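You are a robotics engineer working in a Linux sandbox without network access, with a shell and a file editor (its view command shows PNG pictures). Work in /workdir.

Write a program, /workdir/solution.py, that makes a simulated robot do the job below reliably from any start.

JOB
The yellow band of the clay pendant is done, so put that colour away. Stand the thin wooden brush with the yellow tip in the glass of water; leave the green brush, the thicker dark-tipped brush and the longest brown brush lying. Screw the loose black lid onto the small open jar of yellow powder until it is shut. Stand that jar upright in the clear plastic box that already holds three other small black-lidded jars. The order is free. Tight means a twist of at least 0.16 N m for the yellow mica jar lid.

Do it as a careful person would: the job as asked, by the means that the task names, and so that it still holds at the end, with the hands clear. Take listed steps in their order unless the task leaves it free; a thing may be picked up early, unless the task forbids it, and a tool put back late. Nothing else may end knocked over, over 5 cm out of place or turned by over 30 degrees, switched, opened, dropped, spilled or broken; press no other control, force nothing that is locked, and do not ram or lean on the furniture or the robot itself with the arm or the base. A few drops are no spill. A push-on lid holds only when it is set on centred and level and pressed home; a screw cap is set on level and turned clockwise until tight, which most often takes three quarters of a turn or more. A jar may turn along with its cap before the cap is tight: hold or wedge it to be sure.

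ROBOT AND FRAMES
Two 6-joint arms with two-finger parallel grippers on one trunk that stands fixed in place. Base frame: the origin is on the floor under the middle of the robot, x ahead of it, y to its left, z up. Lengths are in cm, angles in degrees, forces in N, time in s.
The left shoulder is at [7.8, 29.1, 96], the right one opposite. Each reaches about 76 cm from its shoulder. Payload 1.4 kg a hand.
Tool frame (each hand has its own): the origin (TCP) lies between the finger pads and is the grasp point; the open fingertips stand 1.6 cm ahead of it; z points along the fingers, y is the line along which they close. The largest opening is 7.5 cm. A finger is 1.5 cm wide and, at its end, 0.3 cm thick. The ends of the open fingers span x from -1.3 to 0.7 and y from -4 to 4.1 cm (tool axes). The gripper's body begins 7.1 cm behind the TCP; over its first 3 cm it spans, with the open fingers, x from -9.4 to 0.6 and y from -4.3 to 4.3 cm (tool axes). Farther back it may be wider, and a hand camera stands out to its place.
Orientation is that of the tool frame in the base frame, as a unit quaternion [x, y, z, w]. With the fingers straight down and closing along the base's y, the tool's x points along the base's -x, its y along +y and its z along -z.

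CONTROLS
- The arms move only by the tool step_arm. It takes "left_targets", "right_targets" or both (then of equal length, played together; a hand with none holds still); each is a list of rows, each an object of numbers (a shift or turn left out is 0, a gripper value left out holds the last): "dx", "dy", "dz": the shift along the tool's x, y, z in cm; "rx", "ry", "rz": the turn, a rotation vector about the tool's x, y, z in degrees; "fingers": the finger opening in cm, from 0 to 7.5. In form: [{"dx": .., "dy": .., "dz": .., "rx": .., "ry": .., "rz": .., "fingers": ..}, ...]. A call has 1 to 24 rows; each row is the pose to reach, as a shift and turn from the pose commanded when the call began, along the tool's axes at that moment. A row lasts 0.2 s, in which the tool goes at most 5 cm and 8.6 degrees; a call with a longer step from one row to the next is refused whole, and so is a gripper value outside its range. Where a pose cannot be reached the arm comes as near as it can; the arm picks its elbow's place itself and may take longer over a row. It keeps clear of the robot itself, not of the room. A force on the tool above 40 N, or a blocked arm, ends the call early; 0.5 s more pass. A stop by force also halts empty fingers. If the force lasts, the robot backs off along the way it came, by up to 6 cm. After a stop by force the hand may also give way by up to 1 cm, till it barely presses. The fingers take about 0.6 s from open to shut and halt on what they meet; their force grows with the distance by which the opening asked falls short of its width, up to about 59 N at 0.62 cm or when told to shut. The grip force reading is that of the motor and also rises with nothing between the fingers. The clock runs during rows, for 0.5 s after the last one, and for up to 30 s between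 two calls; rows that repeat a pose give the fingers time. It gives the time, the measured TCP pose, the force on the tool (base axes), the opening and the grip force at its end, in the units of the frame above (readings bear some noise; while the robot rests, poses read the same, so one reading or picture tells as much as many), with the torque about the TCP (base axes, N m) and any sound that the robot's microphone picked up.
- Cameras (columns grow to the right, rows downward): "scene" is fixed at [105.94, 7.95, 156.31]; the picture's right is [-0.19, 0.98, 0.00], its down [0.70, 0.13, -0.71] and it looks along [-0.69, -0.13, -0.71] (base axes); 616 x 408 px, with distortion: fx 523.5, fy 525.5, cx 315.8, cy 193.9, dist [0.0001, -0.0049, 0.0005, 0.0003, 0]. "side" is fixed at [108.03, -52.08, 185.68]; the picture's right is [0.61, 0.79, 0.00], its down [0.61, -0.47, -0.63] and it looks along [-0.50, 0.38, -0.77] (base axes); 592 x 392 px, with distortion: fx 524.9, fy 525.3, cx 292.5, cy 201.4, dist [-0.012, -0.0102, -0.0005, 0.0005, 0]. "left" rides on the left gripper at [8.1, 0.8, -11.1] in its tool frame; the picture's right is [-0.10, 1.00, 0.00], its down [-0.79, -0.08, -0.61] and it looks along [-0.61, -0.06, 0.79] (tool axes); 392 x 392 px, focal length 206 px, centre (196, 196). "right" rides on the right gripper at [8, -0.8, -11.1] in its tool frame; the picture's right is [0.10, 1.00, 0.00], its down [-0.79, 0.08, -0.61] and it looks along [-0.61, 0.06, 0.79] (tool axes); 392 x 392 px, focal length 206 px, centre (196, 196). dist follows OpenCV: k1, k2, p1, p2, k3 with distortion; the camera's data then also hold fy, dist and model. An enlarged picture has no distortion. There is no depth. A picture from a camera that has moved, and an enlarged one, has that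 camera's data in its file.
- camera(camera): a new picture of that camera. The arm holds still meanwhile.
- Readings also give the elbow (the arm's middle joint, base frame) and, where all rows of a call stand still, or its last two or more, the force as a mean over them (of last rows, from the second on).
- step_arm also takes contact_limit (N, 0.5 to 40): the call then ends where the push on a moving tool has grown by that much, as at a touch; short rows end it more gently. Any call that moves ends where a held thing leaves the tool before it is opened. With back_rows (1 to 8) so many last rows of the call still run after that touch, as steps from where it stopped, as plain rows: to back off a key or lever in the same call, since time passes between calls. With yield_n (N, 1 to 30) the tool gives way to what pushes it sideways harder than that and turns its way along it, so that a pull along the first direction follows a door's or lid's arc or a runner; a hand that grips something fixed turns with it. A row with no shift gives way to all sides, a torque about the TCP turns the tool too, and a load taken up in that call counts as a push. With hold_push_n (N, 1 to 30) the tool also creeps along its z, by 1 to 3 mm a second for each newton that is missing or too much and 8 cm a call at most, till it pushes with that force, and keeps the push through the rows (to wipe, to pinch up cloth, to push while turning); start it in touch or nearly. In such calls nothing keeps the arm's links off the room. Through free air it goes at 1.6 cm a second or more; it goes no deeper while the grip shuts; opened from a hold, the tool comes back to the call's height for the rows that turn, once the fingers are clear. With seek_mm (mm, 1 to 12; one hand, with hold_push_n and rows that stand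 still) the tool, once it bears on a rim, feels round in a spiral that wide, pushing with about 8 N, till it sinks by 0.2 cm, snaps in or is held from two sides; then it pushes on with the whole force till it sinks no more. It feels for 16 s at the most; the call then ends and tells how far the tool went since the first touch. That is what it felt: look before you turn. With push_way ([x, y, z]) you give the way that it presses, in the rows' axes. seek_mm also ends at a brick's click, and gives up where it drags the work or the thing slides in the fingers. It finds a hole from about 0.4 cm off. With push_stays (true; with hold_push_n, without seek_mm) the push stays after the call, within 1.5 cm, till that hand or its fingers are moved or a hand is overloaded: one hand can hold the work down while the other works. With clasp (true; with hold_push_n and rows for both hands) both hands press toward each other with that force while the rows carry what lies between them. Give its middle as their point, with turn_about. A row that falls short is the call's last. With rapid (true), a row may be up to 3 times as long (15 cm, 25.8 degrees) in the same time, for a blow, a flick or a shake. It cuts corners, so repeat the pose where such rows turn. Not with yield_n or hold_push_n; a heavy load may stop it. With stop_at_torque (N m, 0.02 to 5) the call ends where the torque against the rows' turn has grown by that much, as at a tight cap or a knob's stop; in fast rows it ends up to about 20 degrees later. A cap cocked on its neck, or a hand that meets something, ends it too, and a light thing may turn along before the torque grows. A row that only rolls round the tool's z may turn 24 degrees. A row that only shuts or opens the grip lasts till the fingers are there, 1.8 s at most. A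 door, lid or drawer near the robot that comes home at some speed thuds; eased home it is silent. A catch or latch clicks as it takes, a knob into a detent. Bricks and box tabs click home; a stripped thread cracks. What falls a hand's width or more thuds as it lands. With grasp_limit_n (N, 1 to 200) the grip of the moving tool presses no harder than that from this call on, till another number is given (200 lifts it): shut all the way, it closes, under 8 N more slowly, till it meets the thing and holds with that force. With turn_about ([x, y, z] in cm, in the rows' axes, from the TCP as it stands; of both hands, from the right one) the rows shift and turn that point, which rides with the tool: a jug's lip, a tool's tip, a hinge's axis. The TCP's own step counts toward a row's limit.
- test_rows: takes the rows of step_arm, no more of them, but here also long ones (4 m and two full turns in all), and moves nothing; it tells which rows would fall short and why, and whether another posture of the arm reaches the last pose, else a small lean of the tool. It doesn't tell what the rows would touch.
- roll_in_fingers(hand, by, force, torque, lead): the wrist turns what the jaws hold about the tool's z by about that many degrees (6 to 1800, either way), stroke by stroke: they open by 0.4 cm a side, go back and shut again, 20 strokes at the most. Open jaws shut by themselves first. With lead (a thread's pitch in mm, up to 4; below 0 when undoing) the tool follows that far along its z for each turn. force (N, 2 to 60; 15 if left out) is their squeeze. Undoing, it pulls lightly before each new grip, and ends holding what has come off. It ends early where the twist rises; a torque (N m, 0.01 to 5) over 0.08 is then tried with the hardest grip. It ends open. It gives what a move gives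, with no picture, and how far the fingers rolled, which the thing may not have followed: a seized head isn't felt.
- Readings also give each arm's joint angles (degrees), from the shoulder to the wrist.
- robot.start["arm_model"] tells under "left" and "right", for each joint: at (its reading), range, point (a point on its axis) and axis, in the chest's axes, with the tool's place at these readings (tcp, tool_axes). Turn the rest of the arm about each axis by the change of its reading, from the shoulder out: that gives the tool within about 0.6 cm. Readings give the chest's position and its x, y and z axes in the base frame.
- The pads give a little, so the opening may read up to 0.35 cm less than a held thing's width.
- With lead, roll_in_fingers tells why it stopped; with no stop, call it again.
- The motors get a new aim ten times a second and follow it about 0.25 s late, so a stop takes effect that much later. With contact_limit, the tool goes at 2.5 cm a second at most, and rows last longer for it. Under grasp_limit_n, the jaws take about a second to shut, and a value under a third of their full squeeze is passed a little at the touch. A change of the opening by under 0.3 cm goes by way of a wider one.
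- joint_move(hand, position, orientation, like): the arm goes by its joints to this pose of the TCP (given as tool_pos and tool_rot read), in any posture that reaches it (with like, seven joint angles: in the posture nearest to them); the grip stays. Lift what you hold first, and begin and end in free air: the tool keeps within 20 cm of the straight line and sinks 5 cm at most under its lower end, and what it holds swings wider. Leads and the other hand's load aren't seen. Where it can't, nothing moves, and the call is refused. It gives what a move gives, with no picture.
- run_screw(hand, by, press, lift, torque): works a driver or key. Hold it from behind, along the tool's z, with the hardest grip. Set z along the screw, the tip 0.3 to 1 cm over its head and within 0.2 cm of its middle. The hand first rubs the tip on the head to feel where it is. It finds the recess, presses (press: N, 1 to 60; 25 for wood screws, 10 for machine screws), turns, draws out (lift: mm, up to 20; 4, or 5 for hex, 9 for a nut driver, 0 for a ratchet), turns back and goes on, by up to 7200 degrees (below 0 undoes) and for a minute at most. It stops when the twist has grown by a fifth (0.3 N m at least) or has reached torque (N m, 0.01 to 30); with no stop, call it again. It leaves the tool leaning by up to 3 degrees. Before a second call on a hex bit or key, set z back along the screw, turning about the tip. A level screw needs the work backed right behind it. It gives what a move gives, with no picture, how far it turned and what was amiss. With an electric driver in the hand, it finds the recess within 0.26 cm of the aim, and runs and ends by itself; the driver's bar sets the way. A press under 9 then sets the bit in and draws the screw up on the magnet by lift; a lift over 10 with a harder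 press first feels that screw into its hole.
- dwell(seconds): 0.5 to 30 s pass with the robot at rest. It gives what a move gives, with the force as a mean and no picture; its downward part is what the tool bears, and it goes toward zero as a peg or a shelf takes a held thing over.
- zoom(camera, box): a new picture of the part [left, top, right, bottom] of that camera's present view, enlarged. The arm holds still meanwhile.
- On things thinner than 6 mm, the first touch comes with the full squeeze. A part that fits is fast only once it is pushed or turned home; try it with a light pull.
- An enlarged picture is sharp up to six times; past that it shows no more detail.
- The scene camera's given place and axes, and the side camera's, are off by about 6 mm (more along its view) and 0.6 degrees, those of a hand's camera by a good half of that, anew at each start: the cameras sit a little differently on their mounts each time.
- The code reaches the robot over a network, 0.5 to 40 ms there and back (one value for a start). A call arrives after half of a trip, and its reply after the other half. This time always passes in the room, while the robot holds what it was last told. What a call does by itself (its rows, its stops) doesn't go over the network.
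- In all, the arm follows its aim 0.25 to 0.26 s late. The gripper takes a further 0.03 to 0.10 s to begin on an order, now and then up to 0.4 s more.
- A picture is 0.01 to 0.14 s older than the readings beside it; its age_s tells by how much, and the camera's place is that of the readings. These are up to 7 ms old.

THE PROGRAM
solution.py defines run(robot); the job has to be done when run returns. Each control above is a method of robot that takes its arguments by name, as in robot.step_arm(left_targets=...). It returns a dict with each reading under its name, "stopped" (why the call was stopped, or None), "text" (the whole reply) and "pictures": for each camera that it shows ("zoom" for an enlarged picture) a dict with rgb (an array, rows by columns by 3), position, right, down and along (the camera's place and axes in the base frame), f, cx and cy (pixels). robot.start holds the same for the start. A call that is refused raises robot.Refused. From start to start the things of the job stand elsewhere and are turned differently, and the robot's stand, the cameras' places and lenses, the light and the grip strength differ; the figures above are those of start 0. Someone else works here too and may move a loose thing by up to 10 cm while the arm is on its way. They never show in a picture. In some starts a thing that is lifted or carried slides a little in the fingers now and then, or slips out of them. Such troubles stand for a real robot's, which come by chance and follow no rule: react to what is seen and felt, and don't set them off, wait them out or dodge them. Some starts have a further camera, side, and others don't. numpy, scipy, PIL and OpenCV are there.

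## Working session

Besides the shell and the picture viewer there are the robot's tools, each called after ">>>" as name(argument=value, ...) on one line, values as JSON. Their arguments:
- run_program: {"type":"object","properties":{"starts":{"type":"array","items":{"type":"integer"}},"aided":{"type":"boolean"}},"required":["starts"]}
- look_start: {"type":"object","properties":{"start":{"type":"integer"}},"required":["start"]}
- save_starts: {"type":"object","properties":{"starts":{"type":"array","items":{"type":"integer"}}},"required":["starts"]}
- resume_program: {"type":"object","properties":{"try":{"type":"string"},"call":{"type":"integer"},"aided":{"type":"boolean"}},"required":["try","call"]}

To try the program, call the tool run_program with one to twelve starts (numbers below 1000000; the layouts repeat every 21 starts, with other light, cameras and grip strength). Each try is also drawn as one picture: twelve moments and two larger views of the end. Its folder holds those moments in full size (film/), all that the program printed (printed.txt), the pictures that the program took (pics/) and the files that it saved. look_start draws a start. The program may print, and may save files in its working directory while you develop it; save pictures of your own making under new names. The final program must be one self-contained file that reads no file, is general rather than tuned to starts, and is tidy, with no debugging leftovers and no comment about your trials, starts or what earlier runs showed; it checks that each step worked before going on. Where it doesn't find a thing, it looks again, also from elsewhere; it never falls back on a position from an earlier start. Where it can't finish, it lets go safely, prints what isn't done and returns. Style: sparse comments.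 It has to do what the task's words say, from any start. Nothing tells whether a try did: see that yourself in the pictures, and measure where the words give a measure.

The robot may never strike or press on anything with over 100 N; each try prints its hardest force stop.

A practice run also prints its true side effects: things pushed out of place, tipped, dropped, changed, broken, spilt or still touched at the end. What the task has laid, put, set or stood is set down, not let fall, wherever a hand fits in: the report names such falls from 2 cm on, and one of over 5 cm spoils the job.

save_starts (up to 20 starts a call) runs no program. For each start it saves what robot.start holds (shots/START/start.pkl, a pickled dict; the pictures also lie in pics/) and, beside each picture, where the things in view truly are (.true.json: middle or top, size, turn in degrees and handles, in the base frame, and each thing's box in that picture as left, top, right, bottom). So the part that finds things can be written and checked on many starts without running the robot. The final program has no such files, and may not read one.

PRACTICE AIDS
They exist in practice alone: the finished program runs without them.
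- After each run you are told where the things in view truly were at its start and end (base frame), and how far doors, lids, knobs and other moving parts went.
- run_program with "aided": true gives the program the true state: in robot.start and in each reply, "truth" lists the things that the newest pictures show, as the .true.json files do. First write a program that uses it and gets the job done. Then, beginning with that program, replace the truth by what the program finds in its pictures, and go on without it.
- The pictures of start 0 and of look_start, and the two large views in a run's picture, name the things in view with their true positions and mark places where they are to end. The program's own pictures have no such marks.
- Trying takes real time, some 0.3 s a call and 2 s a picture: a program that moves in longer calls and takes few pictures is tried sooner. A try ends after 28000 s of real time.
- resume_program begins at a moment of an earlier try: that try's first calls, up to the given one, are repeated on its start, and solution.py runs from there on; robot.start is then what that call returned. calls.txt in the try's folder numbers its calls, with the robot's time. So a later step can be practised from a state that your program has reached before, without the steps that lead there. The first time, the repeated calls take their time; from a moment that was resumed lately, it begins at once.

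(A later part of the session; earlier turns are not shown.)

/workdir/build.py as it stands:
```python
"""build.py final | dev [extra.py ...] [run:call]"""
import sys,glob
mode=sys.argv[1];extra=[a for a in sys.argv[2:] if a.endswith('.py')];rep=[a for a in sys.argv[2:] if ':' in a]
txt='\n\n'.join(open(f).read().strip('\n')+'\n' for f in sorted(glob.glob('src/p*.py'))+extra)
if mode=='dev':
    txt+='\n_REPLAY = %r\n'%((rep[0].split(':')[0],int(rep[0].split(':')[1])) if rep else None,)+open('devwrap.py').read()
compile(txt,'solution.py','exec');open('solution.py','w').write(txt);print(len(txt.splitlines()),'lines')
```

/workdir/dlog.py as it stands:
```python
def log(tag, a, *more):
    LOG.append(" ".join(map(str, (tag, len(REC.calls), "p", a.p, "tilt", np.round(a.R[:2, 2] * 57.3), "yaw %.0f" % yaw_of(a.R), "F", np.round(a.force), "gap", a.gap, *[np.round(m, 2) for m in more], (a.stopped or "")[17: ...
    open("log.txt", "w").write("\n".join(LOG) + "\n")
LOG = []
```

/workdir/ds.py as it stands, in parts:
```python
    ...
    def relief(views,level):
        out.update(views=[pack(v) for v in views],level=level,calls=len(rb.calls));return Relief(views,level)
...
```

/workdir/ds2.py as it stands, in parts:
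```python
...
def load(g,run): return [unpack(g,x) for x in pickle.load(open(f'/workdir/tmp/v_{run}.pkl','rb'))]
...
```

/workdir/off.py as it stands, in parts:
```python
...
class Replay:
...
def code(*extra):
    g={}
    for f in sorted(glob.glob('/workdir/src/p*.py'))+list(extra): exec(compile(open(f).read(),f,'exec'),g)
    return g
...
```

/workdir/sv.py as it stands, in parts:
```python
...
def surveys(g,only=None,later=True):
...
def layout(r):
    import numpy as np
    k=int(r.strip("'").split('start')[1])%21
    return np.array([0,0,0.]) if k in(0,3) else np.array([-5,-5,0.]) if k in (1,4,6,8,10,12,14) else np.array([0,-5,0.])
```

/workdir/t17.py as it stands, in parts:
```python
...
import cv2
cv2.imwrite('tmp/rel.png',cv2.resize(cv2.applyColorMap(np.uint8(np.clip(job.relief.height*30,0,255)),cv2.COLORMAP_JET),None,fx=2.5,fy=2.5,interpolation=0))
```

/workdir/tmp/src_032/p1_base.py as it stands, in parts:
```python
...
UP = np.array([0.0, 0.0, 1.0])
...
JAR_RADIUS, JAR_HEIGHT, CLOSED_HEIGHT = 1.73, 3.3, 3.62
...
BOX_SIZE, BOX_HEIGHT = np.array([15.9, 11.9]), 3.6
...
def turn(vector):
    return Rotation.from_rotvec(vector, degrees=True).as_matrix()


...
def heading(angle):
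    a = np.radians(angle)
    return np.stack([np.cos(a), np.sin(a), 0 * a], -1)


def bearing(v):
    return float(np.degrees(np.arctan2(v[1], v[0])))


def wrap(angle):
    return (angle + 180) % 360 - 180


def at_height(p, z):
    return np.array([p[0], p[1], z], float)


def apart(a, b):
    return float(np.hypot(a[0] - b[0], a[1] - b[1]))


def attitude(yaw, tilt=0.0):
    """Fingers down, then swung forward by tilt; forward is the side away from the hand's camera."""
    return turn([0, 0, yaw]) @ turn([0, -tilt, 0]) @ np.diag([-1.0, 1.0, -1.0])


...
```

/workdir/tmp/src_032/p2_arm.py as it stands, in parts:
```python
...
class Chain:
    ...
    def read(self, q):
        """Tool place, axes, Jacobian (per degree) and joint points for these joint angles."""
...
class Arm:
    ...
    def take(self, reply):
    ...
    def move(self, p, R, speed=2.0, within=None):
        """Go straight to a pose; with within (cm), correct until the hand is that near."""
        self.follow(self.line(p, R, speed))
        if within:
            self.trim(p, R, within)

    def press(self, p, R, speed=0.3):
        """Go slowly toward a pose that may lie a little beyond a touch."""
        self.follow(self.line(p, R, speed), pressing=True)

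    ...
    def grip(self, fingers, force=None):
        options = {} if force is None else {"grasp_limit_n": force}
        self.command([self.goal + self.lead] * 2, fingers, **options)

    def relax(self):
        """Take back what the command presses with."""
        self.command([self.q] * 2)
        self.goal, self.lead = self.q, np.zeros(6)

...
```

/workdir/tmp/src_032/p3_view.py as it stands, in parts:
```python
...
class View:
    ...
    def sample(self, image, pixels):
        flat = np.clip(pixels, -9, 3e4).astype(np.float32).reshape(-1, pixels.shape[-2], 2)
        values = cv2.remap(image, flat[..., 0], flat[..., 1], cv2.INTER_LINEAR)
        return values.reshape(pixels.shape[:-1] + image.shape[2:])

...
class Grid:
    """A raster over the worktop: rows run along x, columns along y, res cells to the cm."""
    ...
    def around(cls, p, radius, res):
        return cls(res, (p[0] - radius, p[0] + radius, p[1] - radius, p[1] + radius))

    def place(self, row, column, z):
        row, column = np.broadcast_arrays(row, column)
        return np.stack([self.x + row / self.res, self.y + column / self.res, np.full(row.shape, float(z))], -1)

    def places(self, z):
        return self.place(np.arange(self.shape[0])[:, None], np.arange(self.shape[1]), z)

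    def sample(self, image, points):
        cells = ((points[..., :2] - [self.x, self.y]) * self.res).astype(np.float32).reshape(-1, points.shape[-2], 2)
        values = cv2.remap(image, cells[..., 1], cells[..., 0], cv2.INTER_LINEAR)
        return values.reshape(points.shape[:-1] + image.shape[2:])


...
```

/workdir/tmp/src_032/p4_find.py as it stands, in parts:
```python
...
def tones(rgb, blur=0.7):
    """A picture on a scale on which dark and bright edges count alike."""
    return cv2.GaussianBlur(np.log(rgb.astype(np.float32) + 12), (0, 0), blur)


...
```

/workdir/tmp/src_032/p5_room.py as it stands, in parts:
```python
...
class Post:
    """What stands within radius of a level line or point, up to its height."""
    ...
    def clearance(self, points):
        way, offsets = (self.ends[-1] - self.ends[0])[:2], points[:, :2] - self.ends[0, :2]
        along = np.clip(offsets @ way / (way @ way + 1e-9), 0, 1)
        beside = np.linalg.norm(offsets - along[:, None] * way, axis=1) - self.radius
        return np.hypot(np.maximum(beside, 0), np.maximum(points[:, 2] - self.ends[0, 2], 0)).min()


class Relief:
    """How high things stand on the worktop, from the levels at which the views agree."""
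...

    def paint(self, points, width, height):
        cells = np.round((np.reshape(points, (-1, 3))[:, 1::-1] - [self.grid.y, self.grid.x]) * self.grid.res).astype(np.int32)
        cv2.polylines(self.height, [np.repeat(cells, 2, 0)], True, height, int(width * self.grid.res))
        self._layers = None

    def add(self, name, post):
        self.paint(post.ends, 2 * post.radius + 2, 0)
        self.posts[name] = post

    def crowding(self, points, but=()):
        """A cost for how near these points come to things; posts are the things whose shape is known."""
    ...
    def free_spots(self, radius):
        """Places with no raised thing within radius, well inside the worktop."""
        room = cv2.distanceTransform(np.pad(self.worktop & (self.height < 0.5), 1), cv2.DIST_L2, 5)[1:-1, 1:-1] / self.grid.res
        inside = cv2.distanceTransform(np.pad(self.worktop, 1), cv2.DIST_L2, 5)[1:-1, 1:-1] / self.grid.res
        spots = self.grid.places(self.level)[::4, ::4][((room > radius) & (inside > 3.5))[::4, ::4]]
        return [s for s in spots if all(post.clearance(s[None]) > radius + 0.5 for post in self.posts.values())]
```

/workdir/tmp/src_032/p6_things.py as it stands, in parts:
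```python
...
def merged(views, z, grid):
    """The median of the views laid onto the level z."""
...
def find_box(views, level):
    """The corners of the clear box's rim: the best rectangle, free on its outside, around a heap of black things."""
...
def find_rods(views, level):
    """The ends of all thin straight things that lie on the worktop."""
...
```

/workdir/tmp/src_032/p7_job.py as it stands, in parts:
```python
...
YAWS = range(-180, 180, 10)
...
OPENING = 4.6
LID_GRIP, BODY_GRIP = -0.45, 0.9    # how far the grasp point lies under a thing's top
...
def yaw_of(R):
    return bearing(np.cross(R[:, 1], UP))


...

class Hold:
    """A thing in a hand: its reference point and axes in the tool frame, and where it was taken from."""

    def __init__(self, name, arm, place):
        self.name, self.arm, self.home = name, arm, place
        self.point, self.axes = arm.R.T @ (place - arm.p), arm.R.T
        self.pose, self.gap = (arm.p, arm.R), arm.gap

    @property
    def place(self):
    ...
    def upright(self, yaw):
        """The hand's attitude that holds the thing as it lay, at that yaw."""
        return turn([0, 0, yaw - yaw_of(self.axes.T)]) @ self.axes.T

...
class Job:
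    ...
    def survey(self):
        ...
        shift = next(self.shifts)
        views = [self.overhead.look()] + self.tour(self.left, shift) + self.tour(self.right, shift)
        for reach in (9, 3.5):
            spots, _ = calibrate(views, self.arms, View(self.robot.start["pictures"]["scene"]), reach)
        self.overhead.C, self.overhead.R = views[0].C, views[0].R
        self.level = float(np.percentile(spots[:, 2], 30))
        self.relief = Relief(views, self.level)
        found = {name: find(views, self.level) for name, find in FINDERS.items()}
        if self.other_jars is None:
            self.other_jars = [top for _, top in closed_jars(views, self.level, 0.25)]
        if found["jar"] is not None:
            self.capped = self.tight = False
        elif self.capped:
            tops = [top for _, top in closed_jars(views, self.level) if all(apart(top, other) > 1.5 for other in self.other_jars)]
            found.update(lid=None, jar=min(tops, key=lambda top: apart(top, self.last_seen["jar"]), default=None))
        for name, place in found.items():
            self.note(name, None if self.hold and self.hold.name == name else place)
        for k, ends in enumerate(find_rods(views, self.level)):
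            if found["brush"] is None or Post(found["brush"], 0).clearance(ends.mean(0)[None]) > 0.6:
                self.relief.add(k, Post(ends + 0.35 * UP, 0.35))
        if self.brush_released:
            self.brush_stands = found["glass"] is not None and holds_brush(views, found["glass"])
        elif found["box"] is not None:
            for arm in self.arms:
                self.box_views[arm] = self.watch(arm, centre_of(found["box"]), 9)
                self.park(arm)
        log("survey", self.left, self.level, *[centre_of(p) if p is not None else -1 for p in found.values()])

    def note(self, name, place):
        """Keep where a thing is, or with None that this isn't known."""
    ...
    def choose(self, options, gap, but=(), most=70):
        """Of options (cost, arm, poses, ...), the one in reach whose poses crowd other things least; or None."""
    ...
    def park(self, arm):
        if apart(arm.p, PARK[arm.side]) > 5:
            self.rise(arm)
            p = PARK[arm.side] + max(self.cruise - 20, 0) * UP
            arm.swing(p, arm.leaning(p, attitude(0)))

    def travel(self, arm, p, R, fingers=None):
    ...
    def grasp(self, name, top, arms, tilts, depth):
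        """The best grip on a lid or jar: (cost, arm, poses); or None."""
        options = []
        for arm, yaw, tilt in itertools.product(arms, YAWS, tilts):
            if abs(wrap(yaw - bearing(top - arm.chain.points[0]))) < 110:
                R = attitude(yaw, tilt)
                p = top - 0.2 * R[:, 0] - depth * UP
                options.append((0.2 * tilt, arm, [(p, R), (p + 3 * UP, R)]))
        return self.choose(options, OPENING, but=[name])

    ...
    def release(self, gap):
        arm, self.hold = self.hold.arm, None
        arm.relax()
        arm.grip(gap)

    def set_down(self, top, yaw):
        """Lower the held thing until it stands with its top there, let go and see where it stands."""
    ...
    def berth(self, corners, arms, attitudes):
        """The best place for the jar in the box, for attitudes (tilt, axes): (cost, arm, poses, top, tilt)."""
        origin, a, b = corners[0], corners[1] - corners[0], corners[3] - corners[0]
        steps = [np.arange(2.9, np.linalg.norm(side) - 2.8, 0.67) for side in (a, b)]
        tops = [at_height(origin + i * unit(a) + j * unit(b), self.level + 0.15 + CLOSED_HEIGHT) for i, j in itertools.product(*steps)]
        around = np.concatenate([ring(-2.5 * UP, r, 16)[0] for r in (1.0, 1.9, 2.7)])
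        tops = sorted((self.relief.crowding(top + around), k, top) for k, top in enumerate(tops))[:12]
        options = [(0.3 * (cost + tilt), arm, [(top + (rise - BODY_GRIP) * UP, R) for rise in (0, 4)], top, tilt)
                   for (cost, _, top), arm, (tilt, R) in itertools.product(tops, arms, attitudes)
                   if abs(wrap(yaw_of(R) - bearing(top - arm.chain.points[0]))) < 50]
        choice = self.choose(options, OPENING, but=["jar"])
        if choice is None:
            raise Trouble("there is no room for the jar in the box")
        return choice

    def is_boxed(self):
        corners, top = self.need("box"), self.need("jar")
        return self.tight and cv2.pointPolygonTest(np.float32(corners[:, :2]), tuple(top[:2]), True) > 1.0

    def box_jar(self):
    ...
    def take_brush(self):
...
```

```bash
cd /workdir && python3 - <<'E'
import re
f='src/p5_room.py';s=open(f).read()
s=s.replace('''    def paint(self, points, width, height):
        cells = np.round((np.reshape(points, (-1, 3))[:, 1::-1] - [self.grid.y, self.grid.x]) * self.grid.res).astype(np.int32)
        cv2.polylines(self.height, [np.repeat(cells, 2, 0)], True, height, int(width * self.grid.res))
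        self._layers = None
''','''    def _cells(self, points):
        return np.round((np.reshape(points, (-1, 3))[:, 1::-1] - [self.grid.y, self.grid.x]) * self.grid.res).astype(np.int32)

    def paint(self, points, width, height):
        cv2.polylines(self.height, [np.repeat(self._cells(points), 2, 0)], True, height, int(width * self.grid.res))
        self._layers = None

    def add_contents(self, views, corners):
        """Raise what lies in the box, which differs in colour from its floor."""
        inside = cv2.fillConvexPoly(0 * self.worktop, self._cells(corners), 1) > 0
        image = tones(merged(views, self.level + JAR_RADIUS, self.grid))
        odd = inside & (np.linalg.norm(image - np.median(image[inside], 0), axis=-1) > 0.45)
        self.height[cv2.morphologyEx(np.uint8(odd), cv2.MORPH_OPEN, np.ones((5, 5))) > 0] = BOX_HEIGHT
        self._layers = None
''')
open(f,'w').write(s)
f='src/p7_job.py';s=open(f).read()
s=s.replace('''        if self.other_jars is None:
''','''        if found["box"] is not None:
            self.relief.add_contents(views, found["box"])
        if self.other_jars is None:
''')
s=s.replace('''        options = [(0.3 * (cost + tilt), arm, [(top + (rise - BODY_GRIP) * UP, R) for rise in (0, 4)], top, tilt)
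                   for (cost, _, top), arm, (tilt, R) in itertools.product(tops, arms, attitudes)
                   if abs(wrap(yaw_of(R) - bearing(top - arm.chain.points[0]))) < 50]
''','''        options = []
        for (cost, _, top), arm, (tilt, R) in itertools.product(tops, arms, attitudes):
            askew = abs(wrap(yaw_of(R) - bearing(corners.mean(0) - arm.chain.points[0])))
            if askew < 50:
                options.append((0.3 * (cost + tilt) + askew / 5, arm, [(top + (rise - BODY_GRIP) * UP, R) for rise in (0, 4)], top, tilt))
''')
open(f,'w').write(s)
E
cat > t33.py <<'E'
import off,sv,numpy as np,sys,cv2
g=off.code('dlog.py');g['log']=lambda *a:None;globals().update(g)
ims=[];part=int(sys.argv[1])
job=Job(off.Replay('032_start3117'))
for n,(r,views,level,t) in enumerate(sv.surveys(g,later=False)):
    if n%2!=part: continue
    o=sv.layout(r);c=find_box(views,level)
    if c is None: print(r,'no box');continue
    job.level=level;job.relief=Relief(views,level);job.relief.add_contents(views,c);job.note('box',c)
    att=[(tilt,attitude(yaw,tilt)) for yaw in YAWS for tilt in (0,15,30,35,40,45,50)]
    _,arm,_,_,tilt=job.berth(c,job.arms,att)
    cost,_,poses,top,_=job.berth(c,[arm],[(0,attitude(yaw,tilt+2)) for yaw in range(-180,180,5)])
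    d=top-o-[63.9,-15.6,0];loc=np.array([d@heading(-116),d@heading(-26)])
    print(r,'boxerr %.1f'%apart(c.mean(0),o+[63.9,-15.6,0]),'local',loc,'wall %.1f'%(np.min([7.65,5.65]-np.abs(loc))-1.8),'tilt',tilt,'yaw %.0f'%yaw_of(poses[0][1]),'cost %.1f'%cost,flush=True)
    grid=Grid.around(c.mean(0),10,10);h=job.relief.grid.sample(job.relief.height,grid.places(0))
    hm=cv2.applyColorMap(np.uint8(np.clip(h*40,0,255)),cv2.COLORMAP_JET);cv2.circle(hm,(int((top[1]-grid.y)*10),int((top[0]-grid.x)*10)),18,(255,255,255));ims.append(hm)
ims+=[0*ims[0]]*(-len(ims)%7)
cv2.imwrite(f'tmp/berth{part}.png',np.vstack([np.hstack(ims[k:k+7]) for k in range(0,len(ims),7)]))
E
(python3 t33.py 0 > tmp/a.txt 2>&1 & python3 t33.py 1 > tmp/b.txt 2>&1; wait; cat tmp/a.txt tmp/b.txt)
```

```text
026_start0 boxerr 0.1 local [-3.77  1.54] wall 2.1 tilt 40 yaw 15 cost 1.0
027_start2 boxerr 0.1 local [-3.77  2.21] wall 1.6 tilt 40 yaw 10 cost 0.6
027_start4 boxerr 0.1 local [-3.77  2.21] wall 1.6 tilt 30 yaw 10 cost 0.4
027_start6 boxerr 0.6 local [-3.25  1.76] wall 2.1 tilt 30 yaw 10 cost 2.1
027_start9 boxerr 0.5 local [-3.55  2.36] wall 1.5 tilt 40 yaw 10 cost 0.8
030_start11 boxerr 0.1 local [-3.77  2.21] wall 1.6 tilt 40 yaw 10 cost 0.7
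030_start13 boxerr 0.1 local [-3.69  2.33] wall 1.5 tilt 40 yaw 10 cost 0.5
030_start16 boxerr 0.4 local [-3.57  1.37] wall 2.3 tilt 40 yaw 10 cost 1.2
030_start21 boxerr 0.3 local [-4.02  1.57] wall 1.8 tilt 40 yaw 15 cost 1.7
031_start201 boxerr 0.4 local [-3.03  1.8 ] wall 2.1 tilt 30 yaw 10 cost 1.6
031_start203 boxerr 0.5 local [-3.48  1.79] wall 2.1 tilt 30 yaw 10 cost 0.7
031_start205 boxerr 0.1 local [-3.1   2.21] wall 1.6 tilt 40 yaw 10 cost 0.8
031_start207 boxerr 0.1 local [-3.85  2.08] wall 1.8 tilt 40 yaw 10 cost 0.5
031_start209 boxerr 0.4 local [-3.56  2.11] wall 1.7 tilt 40 yaw 10 cost 1.2
031_start211 boxerr 0.4 local [-3.4   2.06] wall 1.8 tilt 30 yaw 10 cost 0.6
032_start250881 boxerr 0.6 local [-3.33  1.65] wall 2.2 tilt 40 yaw 10 cost 1.1
032_start333337 boxerr 0.4 local [-4.13  1.26] wall 1.7 tilt 30 yaw 10 cost 1.1
032_start48213 boxerr 0.7 local [-3.85  2.44] wall 1.4 tilt 40 yaw 10 cost 1.0
032_start640027 boxerr 0.4 local [-3.62  1.91] wall 1.9 tilt 30 yaw 10 cost 0.4
032_start866420 boxerr 0.6 local [-3.92  1.76] wall 1.9 tilt 40 yaw 10 cost 0.9
032_start954113 boxerr 0.3 local [-3.92  2.51] wall 1.3 tilt 40 yaw 10 cost 0.5
Traceback (most recent call last):
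  File "/workdir/t33.py", line 18, in <module>
    cv2.imwrite(f'tmp/berth{part}.png',np.vstack([np.hstack(ims[k:k+7]) for k in range(0,len(ims),7)]))
                                                  ~~~~~~~~~^^^^^^^^^^^^
ValueError: all the input array dimensions except for the concatenation axis must match exactly, but along dimension 0, the array at index 0 has size 201 and the array at index 3 has size 200
027_start1 boxerr 0.4 local [-3.4   2.06] wall 1.8 tilt 30 yaw 10 cost 0.6
027_start3 boxerr 0.4 local [-3.56  2.11] wall 1.7 tilt 45 yaw 10 cost 1.8
027_start5 boxerr 0.1 local [-3.71  1.66] wall 2.1 tilt 40 yaw 10 cost 0.9
027_start7 boxerr 0.1 local [-3.71  1.66] wall 2.1 tilt 40 yaw 10 cost 0.6
030_start10 boxerr 0.1 local [-3.1   2.21] wall 1.6 tilt 30 yaw 10 cost 0.6
030_start12 boxerr 0.4 local [-3.4   2.06] wall 1.8 tilt 30 yaw 10 cost 0.5
030_start14 boxerr 0.1 local [-3.77  1.54] wall 2.1 tilt 30 yaw 10 cost 0.6
030_start17 boxerr 0.2 local [-2.95  2.13] wall 1.7 tilt 40 yaw 10 cost 0.9
031_start200 boxerr 0.4 local [-4.07  2.06] wall 1.8 tilt 40 yaw 10 cost 0.8
031_start202 boxerr 0.3 local [-3.92  2.51] wall 1.3 tilt 40 yaw 10 cost 0.7
031_start204 boxerr 0.1 local [-3.77  2.21] wall 1.6 tilt 40 yaw 10 cost 0.5
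031_start206 boxerr 0.5 local [-3.55  2.36] wall 1.5 tilt 40 yaw 10 cost 0.7
031_start208 boxerr 0.2 local [-2.8   2.35] wall 1.5 tilt 40 yaw 10 cost 1.0
031_start210 boxerr 0.3 local [-3.86  1.96] wall 1.9 tilt 45 yaw 10 cost 2.3
032_start137402 boxerr 0.1 local [-3.69  2.33] wall 1.5 tilt 40 yaw 10 cost 1.1
032_start3117 boxerr 0.4 local [-3.4   2.06] wall 1.8 tilt 40 yaw 10 cost 0.4
032_start412096 boxerr 0.4 local [-3.62  1.91] wall 1.9 tilt 40 yaw 10 cost 0.6
032_start587341 boxerr 0.2 local [-3.35  1.94] wall 1.9 tilt 40 yaw 10 cost 1.0
032_start731958 boxerr 0.3 local [-3.33  2.4 ] wall 1.5 tilt 40 yaw 10 cost 2.0
032_start90555 boxerr 0.3 local [-3.92  1.17] wall 1.9 tilt 40 yaw 15 cost 3.0
Traceback (most recent call last):
  File "/workdir/t33.py", line 18, in <module>
    cv2.imwrite(f'tmp/berth{part}.png',np.vstack([np.hstack(ims[k:k+7]) for k in range(0,len(ims),7)]))
                                                  ~~~~~~~~~^^^^^^^^^^^^
ValueError: all the input array dimensions except for the concatenation axis must match exactly, but along dimension 0, the array at index 0 has size 201 and the array at index 2 has size 200
```

```bash
cd /workdir
cat > mkfault.py <<'E'
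"""mkfault.py start:scenario ... -> fault.py"""
import sys,pickle,glob
plan={}
for a in sys.argv[1:]:
    n,sc=a.split(':');f=glob.glob(f'shots/{n}/start.pkl')
    st=pickle.load(open(f[0],'rb')) if f else pickle.load(open(sorted(glob.glob(f'runs/*_start{n}/rec.pkl'))[-1],'rb'))['start']
    plan[tuple(round(x) for x in st['pictures']['scene']['position'])]=(sc,int(n))
assert len(plan)==len(sys.argv)-1
open('fault.py','w').write(f'PLAN={plan!r}\n'+open('fault_body.py').read())
E
cat > fault_body.py <<'E'
import copy as _copy
_survey, _put = Job.survey, Job.put
_S = {}


def _spot(job, place, radius, rng, ok=lambda s: True, least=3.5):
    spots = [s for s in job.relief.free_spots(radius) if least < apart(s, place) < 10 and ok(s)]
    return at_height(spots[rng.integers(len(spots))], place[2])


def _shift(job, sc, rng):
    if sc in ("lid", "jar"):
        depth = LID_GRIP if sc == "lid" else BODY_GRIP
        job.take(sc, job.arms, [0, 8, 16], depth)
        job.hold.home = _spot(job, job.hold.home, 2.2, rng)
        _put(job)
        print("MOVED", sc, job.known[sc])
    if sc == "brush":
        ends = job.known["brush"]
        job.take_brush()
        hold, arm = job.hold, job.hold.arm
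        p, R = hold.pose
        for _ in range(3000):
            d, M = rng.uniform(2, 10) * heading(rng.uniform(0, 360)), turn([0, 0, rng.uniform(-25, 25)])
            c = ends.mean(0)
            line = c + d + (np.linspace(*ends, 30) - c) @ M.T
            q, Q = c + d + M @ (p - c), M @ R
            on = job.relief.grid.sample(job.relief.worktop, line[None]).mean()
            if on > 0.9 and job.relief.crowding(line) < 9 and job.choose([(0, arm, [(q, Q)])], 1.9, most=35):
                break
        else:
            print("no spot")
        job.travel(arm, q + 3 * UP, Q)
        arm.press(q, Q)
        job.release(1.9)
        arm.move(q + 3 * UP, Q)
        print("MOVED brush", line[[0, -1]].ravel())
    if sc == "glass":
        rim = job.known["glass"]
        job.note("glass", None)
        to = _spot(job, rim, 3.2, rng, least=2)
        _, arm, poses = job.choose([(0, a, [(rim - 0.7 * UP, attitude(y)), (to - 0.7 * UP, attitude(y))]) for a in job.arms for y in YAWS], 7.5)
        (p, R), (q, _) = poses
        job.travel(arm, p + 3.5 * UP, R, fingers=7.5)
        arm.move(p, R, within=0.15, speed=0.7)
        arm.grip(0, 30)
        arm.move(p + 4.5 * UP, R, speed=0.6)
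        arm.move(q + 4.5 * UP, R, speed=0.6)
        arm.move(q + 0.5 * UP, R, speed=0.6)
        arm.press(q - 0.2 * UP, R)
        arm.relax()
        arm.grip(7.5)
        arm.move(q + 3.5 * UP, R)
        print("MOVED glass", to)
    if sc == "box":
        c = job.known["box"]
        side = max(((c[k] + c[(k + 1) % 4]) / 2 for k in range(4)), key=lambda m: m[1])
        arm, R = job.right, attitude(bearing(side - c.mean(0)) - 90, 35)
        p = side - 0.6 * UP
        d = [np.array([-2.5, 1.5, 0]), np.array([3.5, 0, 0]), np.array([-5, 0, 0])][rng.integers(3)]
        job.travel(arm, p + 4 * UP, R, fingers=3)
        arm.move(p, R, speed=0.7)
        arm.grip(0, 30)
        arm.move(p + d, R, speed=0.4)
        arm.relax()
        arm.grip(3)
        arm.move(p + d + 4 * UP, R)
        print("MOVED box", d)


def _survey2(job):
    _survey(job)
    if not _S:
        key = tuple(round(x) for x in job.robot.start["pictures"]["scene"]["position"])
        _S["sc"], n = PLAN[key]
        _S["rng"] = np.random.default_rng(n)
        stale = _copy.deepcopy((job.known, job.last_seen, job.relief))
        _shift(job, _S["sc"], _S["rng"])
        for arm in job.arms:
            job.park(arm)
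        job.known, job.last_seen, job.relief = stale
        log("INJECTED " + _S["sc"], job.left)


def _put2(job, suits=lambda top: True):
    if _S["sc"] == "closed" and job.tight:
        _S["sc"], home = None, at_height(job.hold.home, job.level + 0.1 + CLOSED_HEIGHT)
        stale = _copy.deepcopy(job.relief)
        job.hold.home = _spot(job, home, 2.2, _S["rng"])
        _put(job)
        print("MOVED closed jar", job.known["jar"])
        job.relief = stale
        job.note("jar", home)
    else:
        _put(job, suits)


Job.survey, Job.put = _survey2, _put2
E
python3 mkfault.py 0:lid 1:lid 2:jar 3:jar 4:jar 5:closed 6:closed 7:brush 8:brush 9:glass 10:glass 11:box && python3 build.py dev dlog.py fault.py && cat > t34.py <<'E'
"""offline: try the harness' planning with a replay (ends where it diverges)"""
import off,sys,traceback
g=off.code('dlog.py','fault.py');rb=off.Replay(sys.argv[1]);g['REC']=rb;g['log']=lambda *a:None
job=g['Job'](rb);g['_survey'](job);globals().update(g)
rng=np.random.default_rng(1)
for name,r in(('lid',2.2),('jar',2.2),('glass',3.2)):
    p=job.known[name];job.note(name,None)
    print(name,p,np.array([s[:2] for s in job.relief.free_spots(r) if 2<apart(s,p)<10]).round().tolist())
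    job.note(name,p)
im=cv2.applyColorMap(np.uint8(np.clip(job.relief.height*40,0,255)),cv2.COLORMAP_JET);im[job.relief.worktop==0]//=2
for q in job.relief.posts.values(): cv2.polylines(im,[np.repeat(job.relief._cells(q.ends),2,0)],False,(255,255,255),int(q.radius*10))
cv2.imwrite('tmp/rel.png',cv2.resize(im,None,fx=2.5,fy=2.5,interpolation=0))
E
python3 t34.py 032_start3117
```

```text
1842 lines
lid [42.88  4.12 81.28] []
jar [46.   10.62 83.08] [[48.0, 12.0]]
glass [39.38 -1.88 87.43] [[36.0, -11.0]]
```

View /workdir/tmp/rel.png

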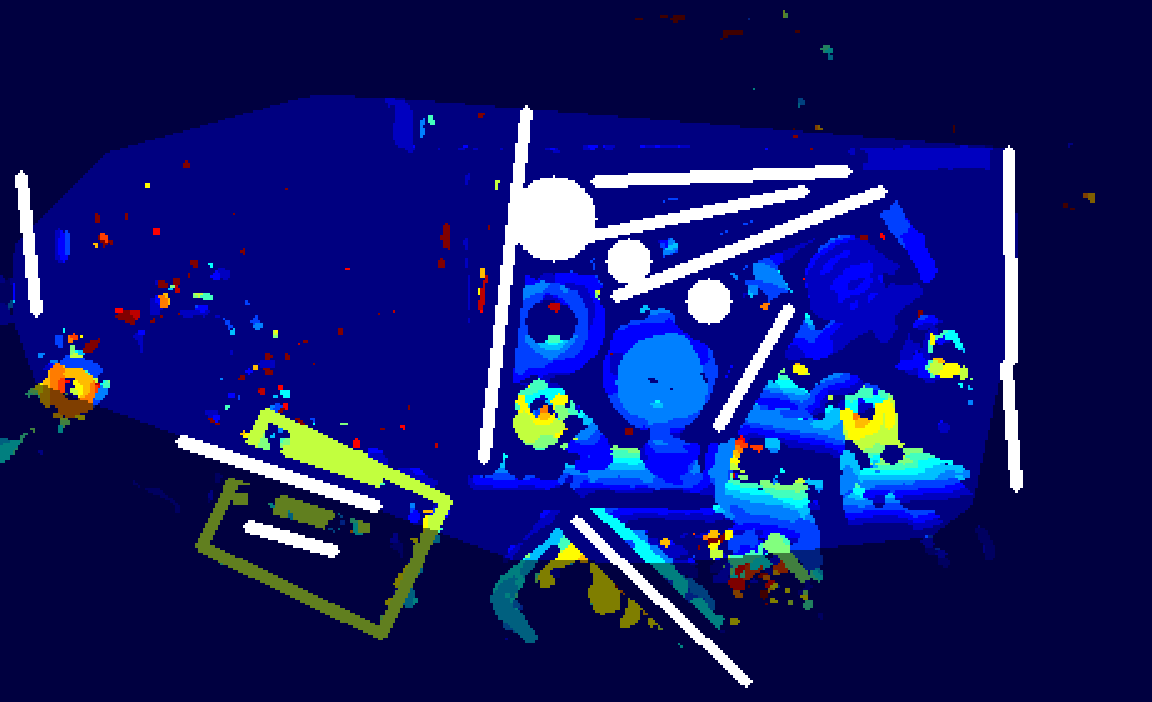

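View /workdir/start0/pics/000_scene.png

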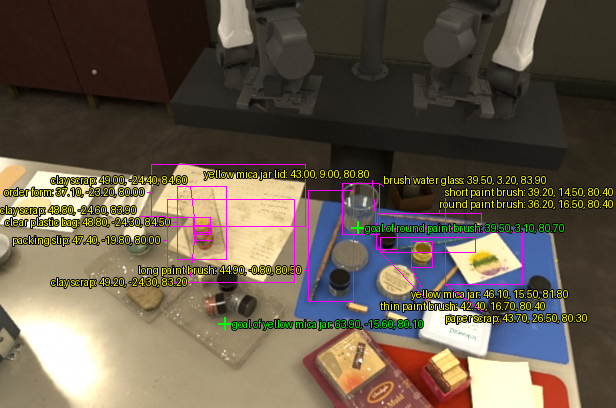

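```bash
cd /workdir && python3 - <<'E'
f='src/p7_job.py';s=open(f).read()
s=s.replace('''        if found["box"] is not None:
            self.relief.add_contents(views, found["box"])
        if self.other_jars is None:
''','''        if self.other_jars is None:
''')
s=s.replace('''        for name, place in found.items():
            self.note(name, None if self.hold and self.hold.name == name else place)
        for k, ends in enumerate(find_rods(views, self.level)):
            if found["brush"] is None or Post(found["brush"], 0).clearance(ends.mean(0)[None]) > 0.6:
                self.relief.add(k, Post(ends + 0.35 * UP, 0.35))
''','''        for k, ends in enumerate(find_rods(views, self.level)):
            is_brush = found["brush"] is not None and Post(found["brush"], 0).clearance(ends.mean(0)[None]) < 0.6
            if not is_brush and (found["box"] is None or depth_in(found["box"], ends.mean(0)) < -1):
                self.relief.add(k, Post(ends + 0.35 * UP, 0.35))
        for name, place in found.items():
            self.note(name, None if self.hold and self.hold.name == name else place)
        if found["box"] is not None:
            self.relief.add_contents(views, found["box"])
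''')
s=s.replace('''        return self.tight and cv2.pointPolygonTest(np.float32(corners[:, :2]), tuple(top[:2]), True) > 1.0
''','''        return self.tight and depth_in(corners, top) > 1.0
''')
s=s.replace('''class Hold:
''','''def depth_in(corners, point):
    """How far a point lies inside an outline; negative outside."""
    return cv2.pointPolygonTest(np.float32(corners[:, :2]), (float(point[0]), float(point[1])), True)


class Hold:
''',1)
open(f,'w').write(s)

f='fault_body.py';s=open(f).read()
a=s.index('def _spot');b=s.index('def _shift')
s=s[:a]+s[b:]
s=s.replace('def _shift(job, sc, rng):','def _shift(job, sc, d, rot):')
s=s.replace('''        job.hold.home = _spot(job, job.hold.home, 2.2, rng)
        _put(job)
''','''        _place(job, job.hold.home + d)
''')
a=s.index('        for _ in range(3000)');b=s.index('        job.travel(arm, q + 3 * UP, Q)')
s=s[:a]+'''        M, c = turn([0, 0, rot]), ends.mean(0)
        line = c + d + (ends - c) @ M.T
        q, Q = c + d + M @ (p - c), M @ R
'''+s[b:]
s=s.replace("to = _spot(job, rim, 3.2, rng, least=2)","to = rim + d")
s=s.replace("        d = [np.array([-2.5, 1.5, 0]), np.array([3.5, 0, 0]), np.array([-5, 0, 0])][rng.integers(3)]\n","")
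s=s.replace('''        _S["sc"], n = PLAN[key]
        _S["rng"] = np.random.default_rng(n)
''','''        _S["sc"], *more = PLAN[key][0].split(",")
        dx, dy, rot = map(float, (more + [0, 0, 0])[:3])
        _S["d"] = np.array([dx, dy, 0])
''')
s=s.replace('_shift(job, _S["sc"], _S["rng"])','_shift(job, _S["sc"], _S["d"], rot)')
s=s.replace('''        job.hold.home = _spot(job, home, 2.2, _S["rng"])
        _put(job)
''','''        _place(job, home + _S["d"])
''')
s=s.replace('def _shift','''def _place(job, top):
    hold, arm = job.hold, job.hold.arm
    attitudes = [hold.upright(yaw) for yaw in YAWS if abs(wrap(yaw - bearing(top - arm.chain.points[0]))) < 110]
    choice = job.choose([(0, arm, [(top - R @ hold.point + rise * UP, R) for rise in (0, 3)]) for R in attitudes], OPENING, most=500)
    job.travel(arm, *choice[2][1])
    job.set_down(top, yaw_of(choice[2][0][1]))


def _shift''',1)
open(f,'w').write(s)
E
python3 mkfault.py 0:lid,-9.7,0.5 1:lid,5.2,9.2 2:jar,2,1.6 3:jar,-0.7,-1.2 4:jar,-13,0 5:closed,2,1.6 6:closed,-3,-6.5 7:brush,-3,2,0 8:brush,-2.5,5,-10 9:glass,-3.5,-9.3 10:glass,-5.7,0 11:box,-2.5,3 && python3 build.py dev dlog.py fault.py
```

```text
1842 lines
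```

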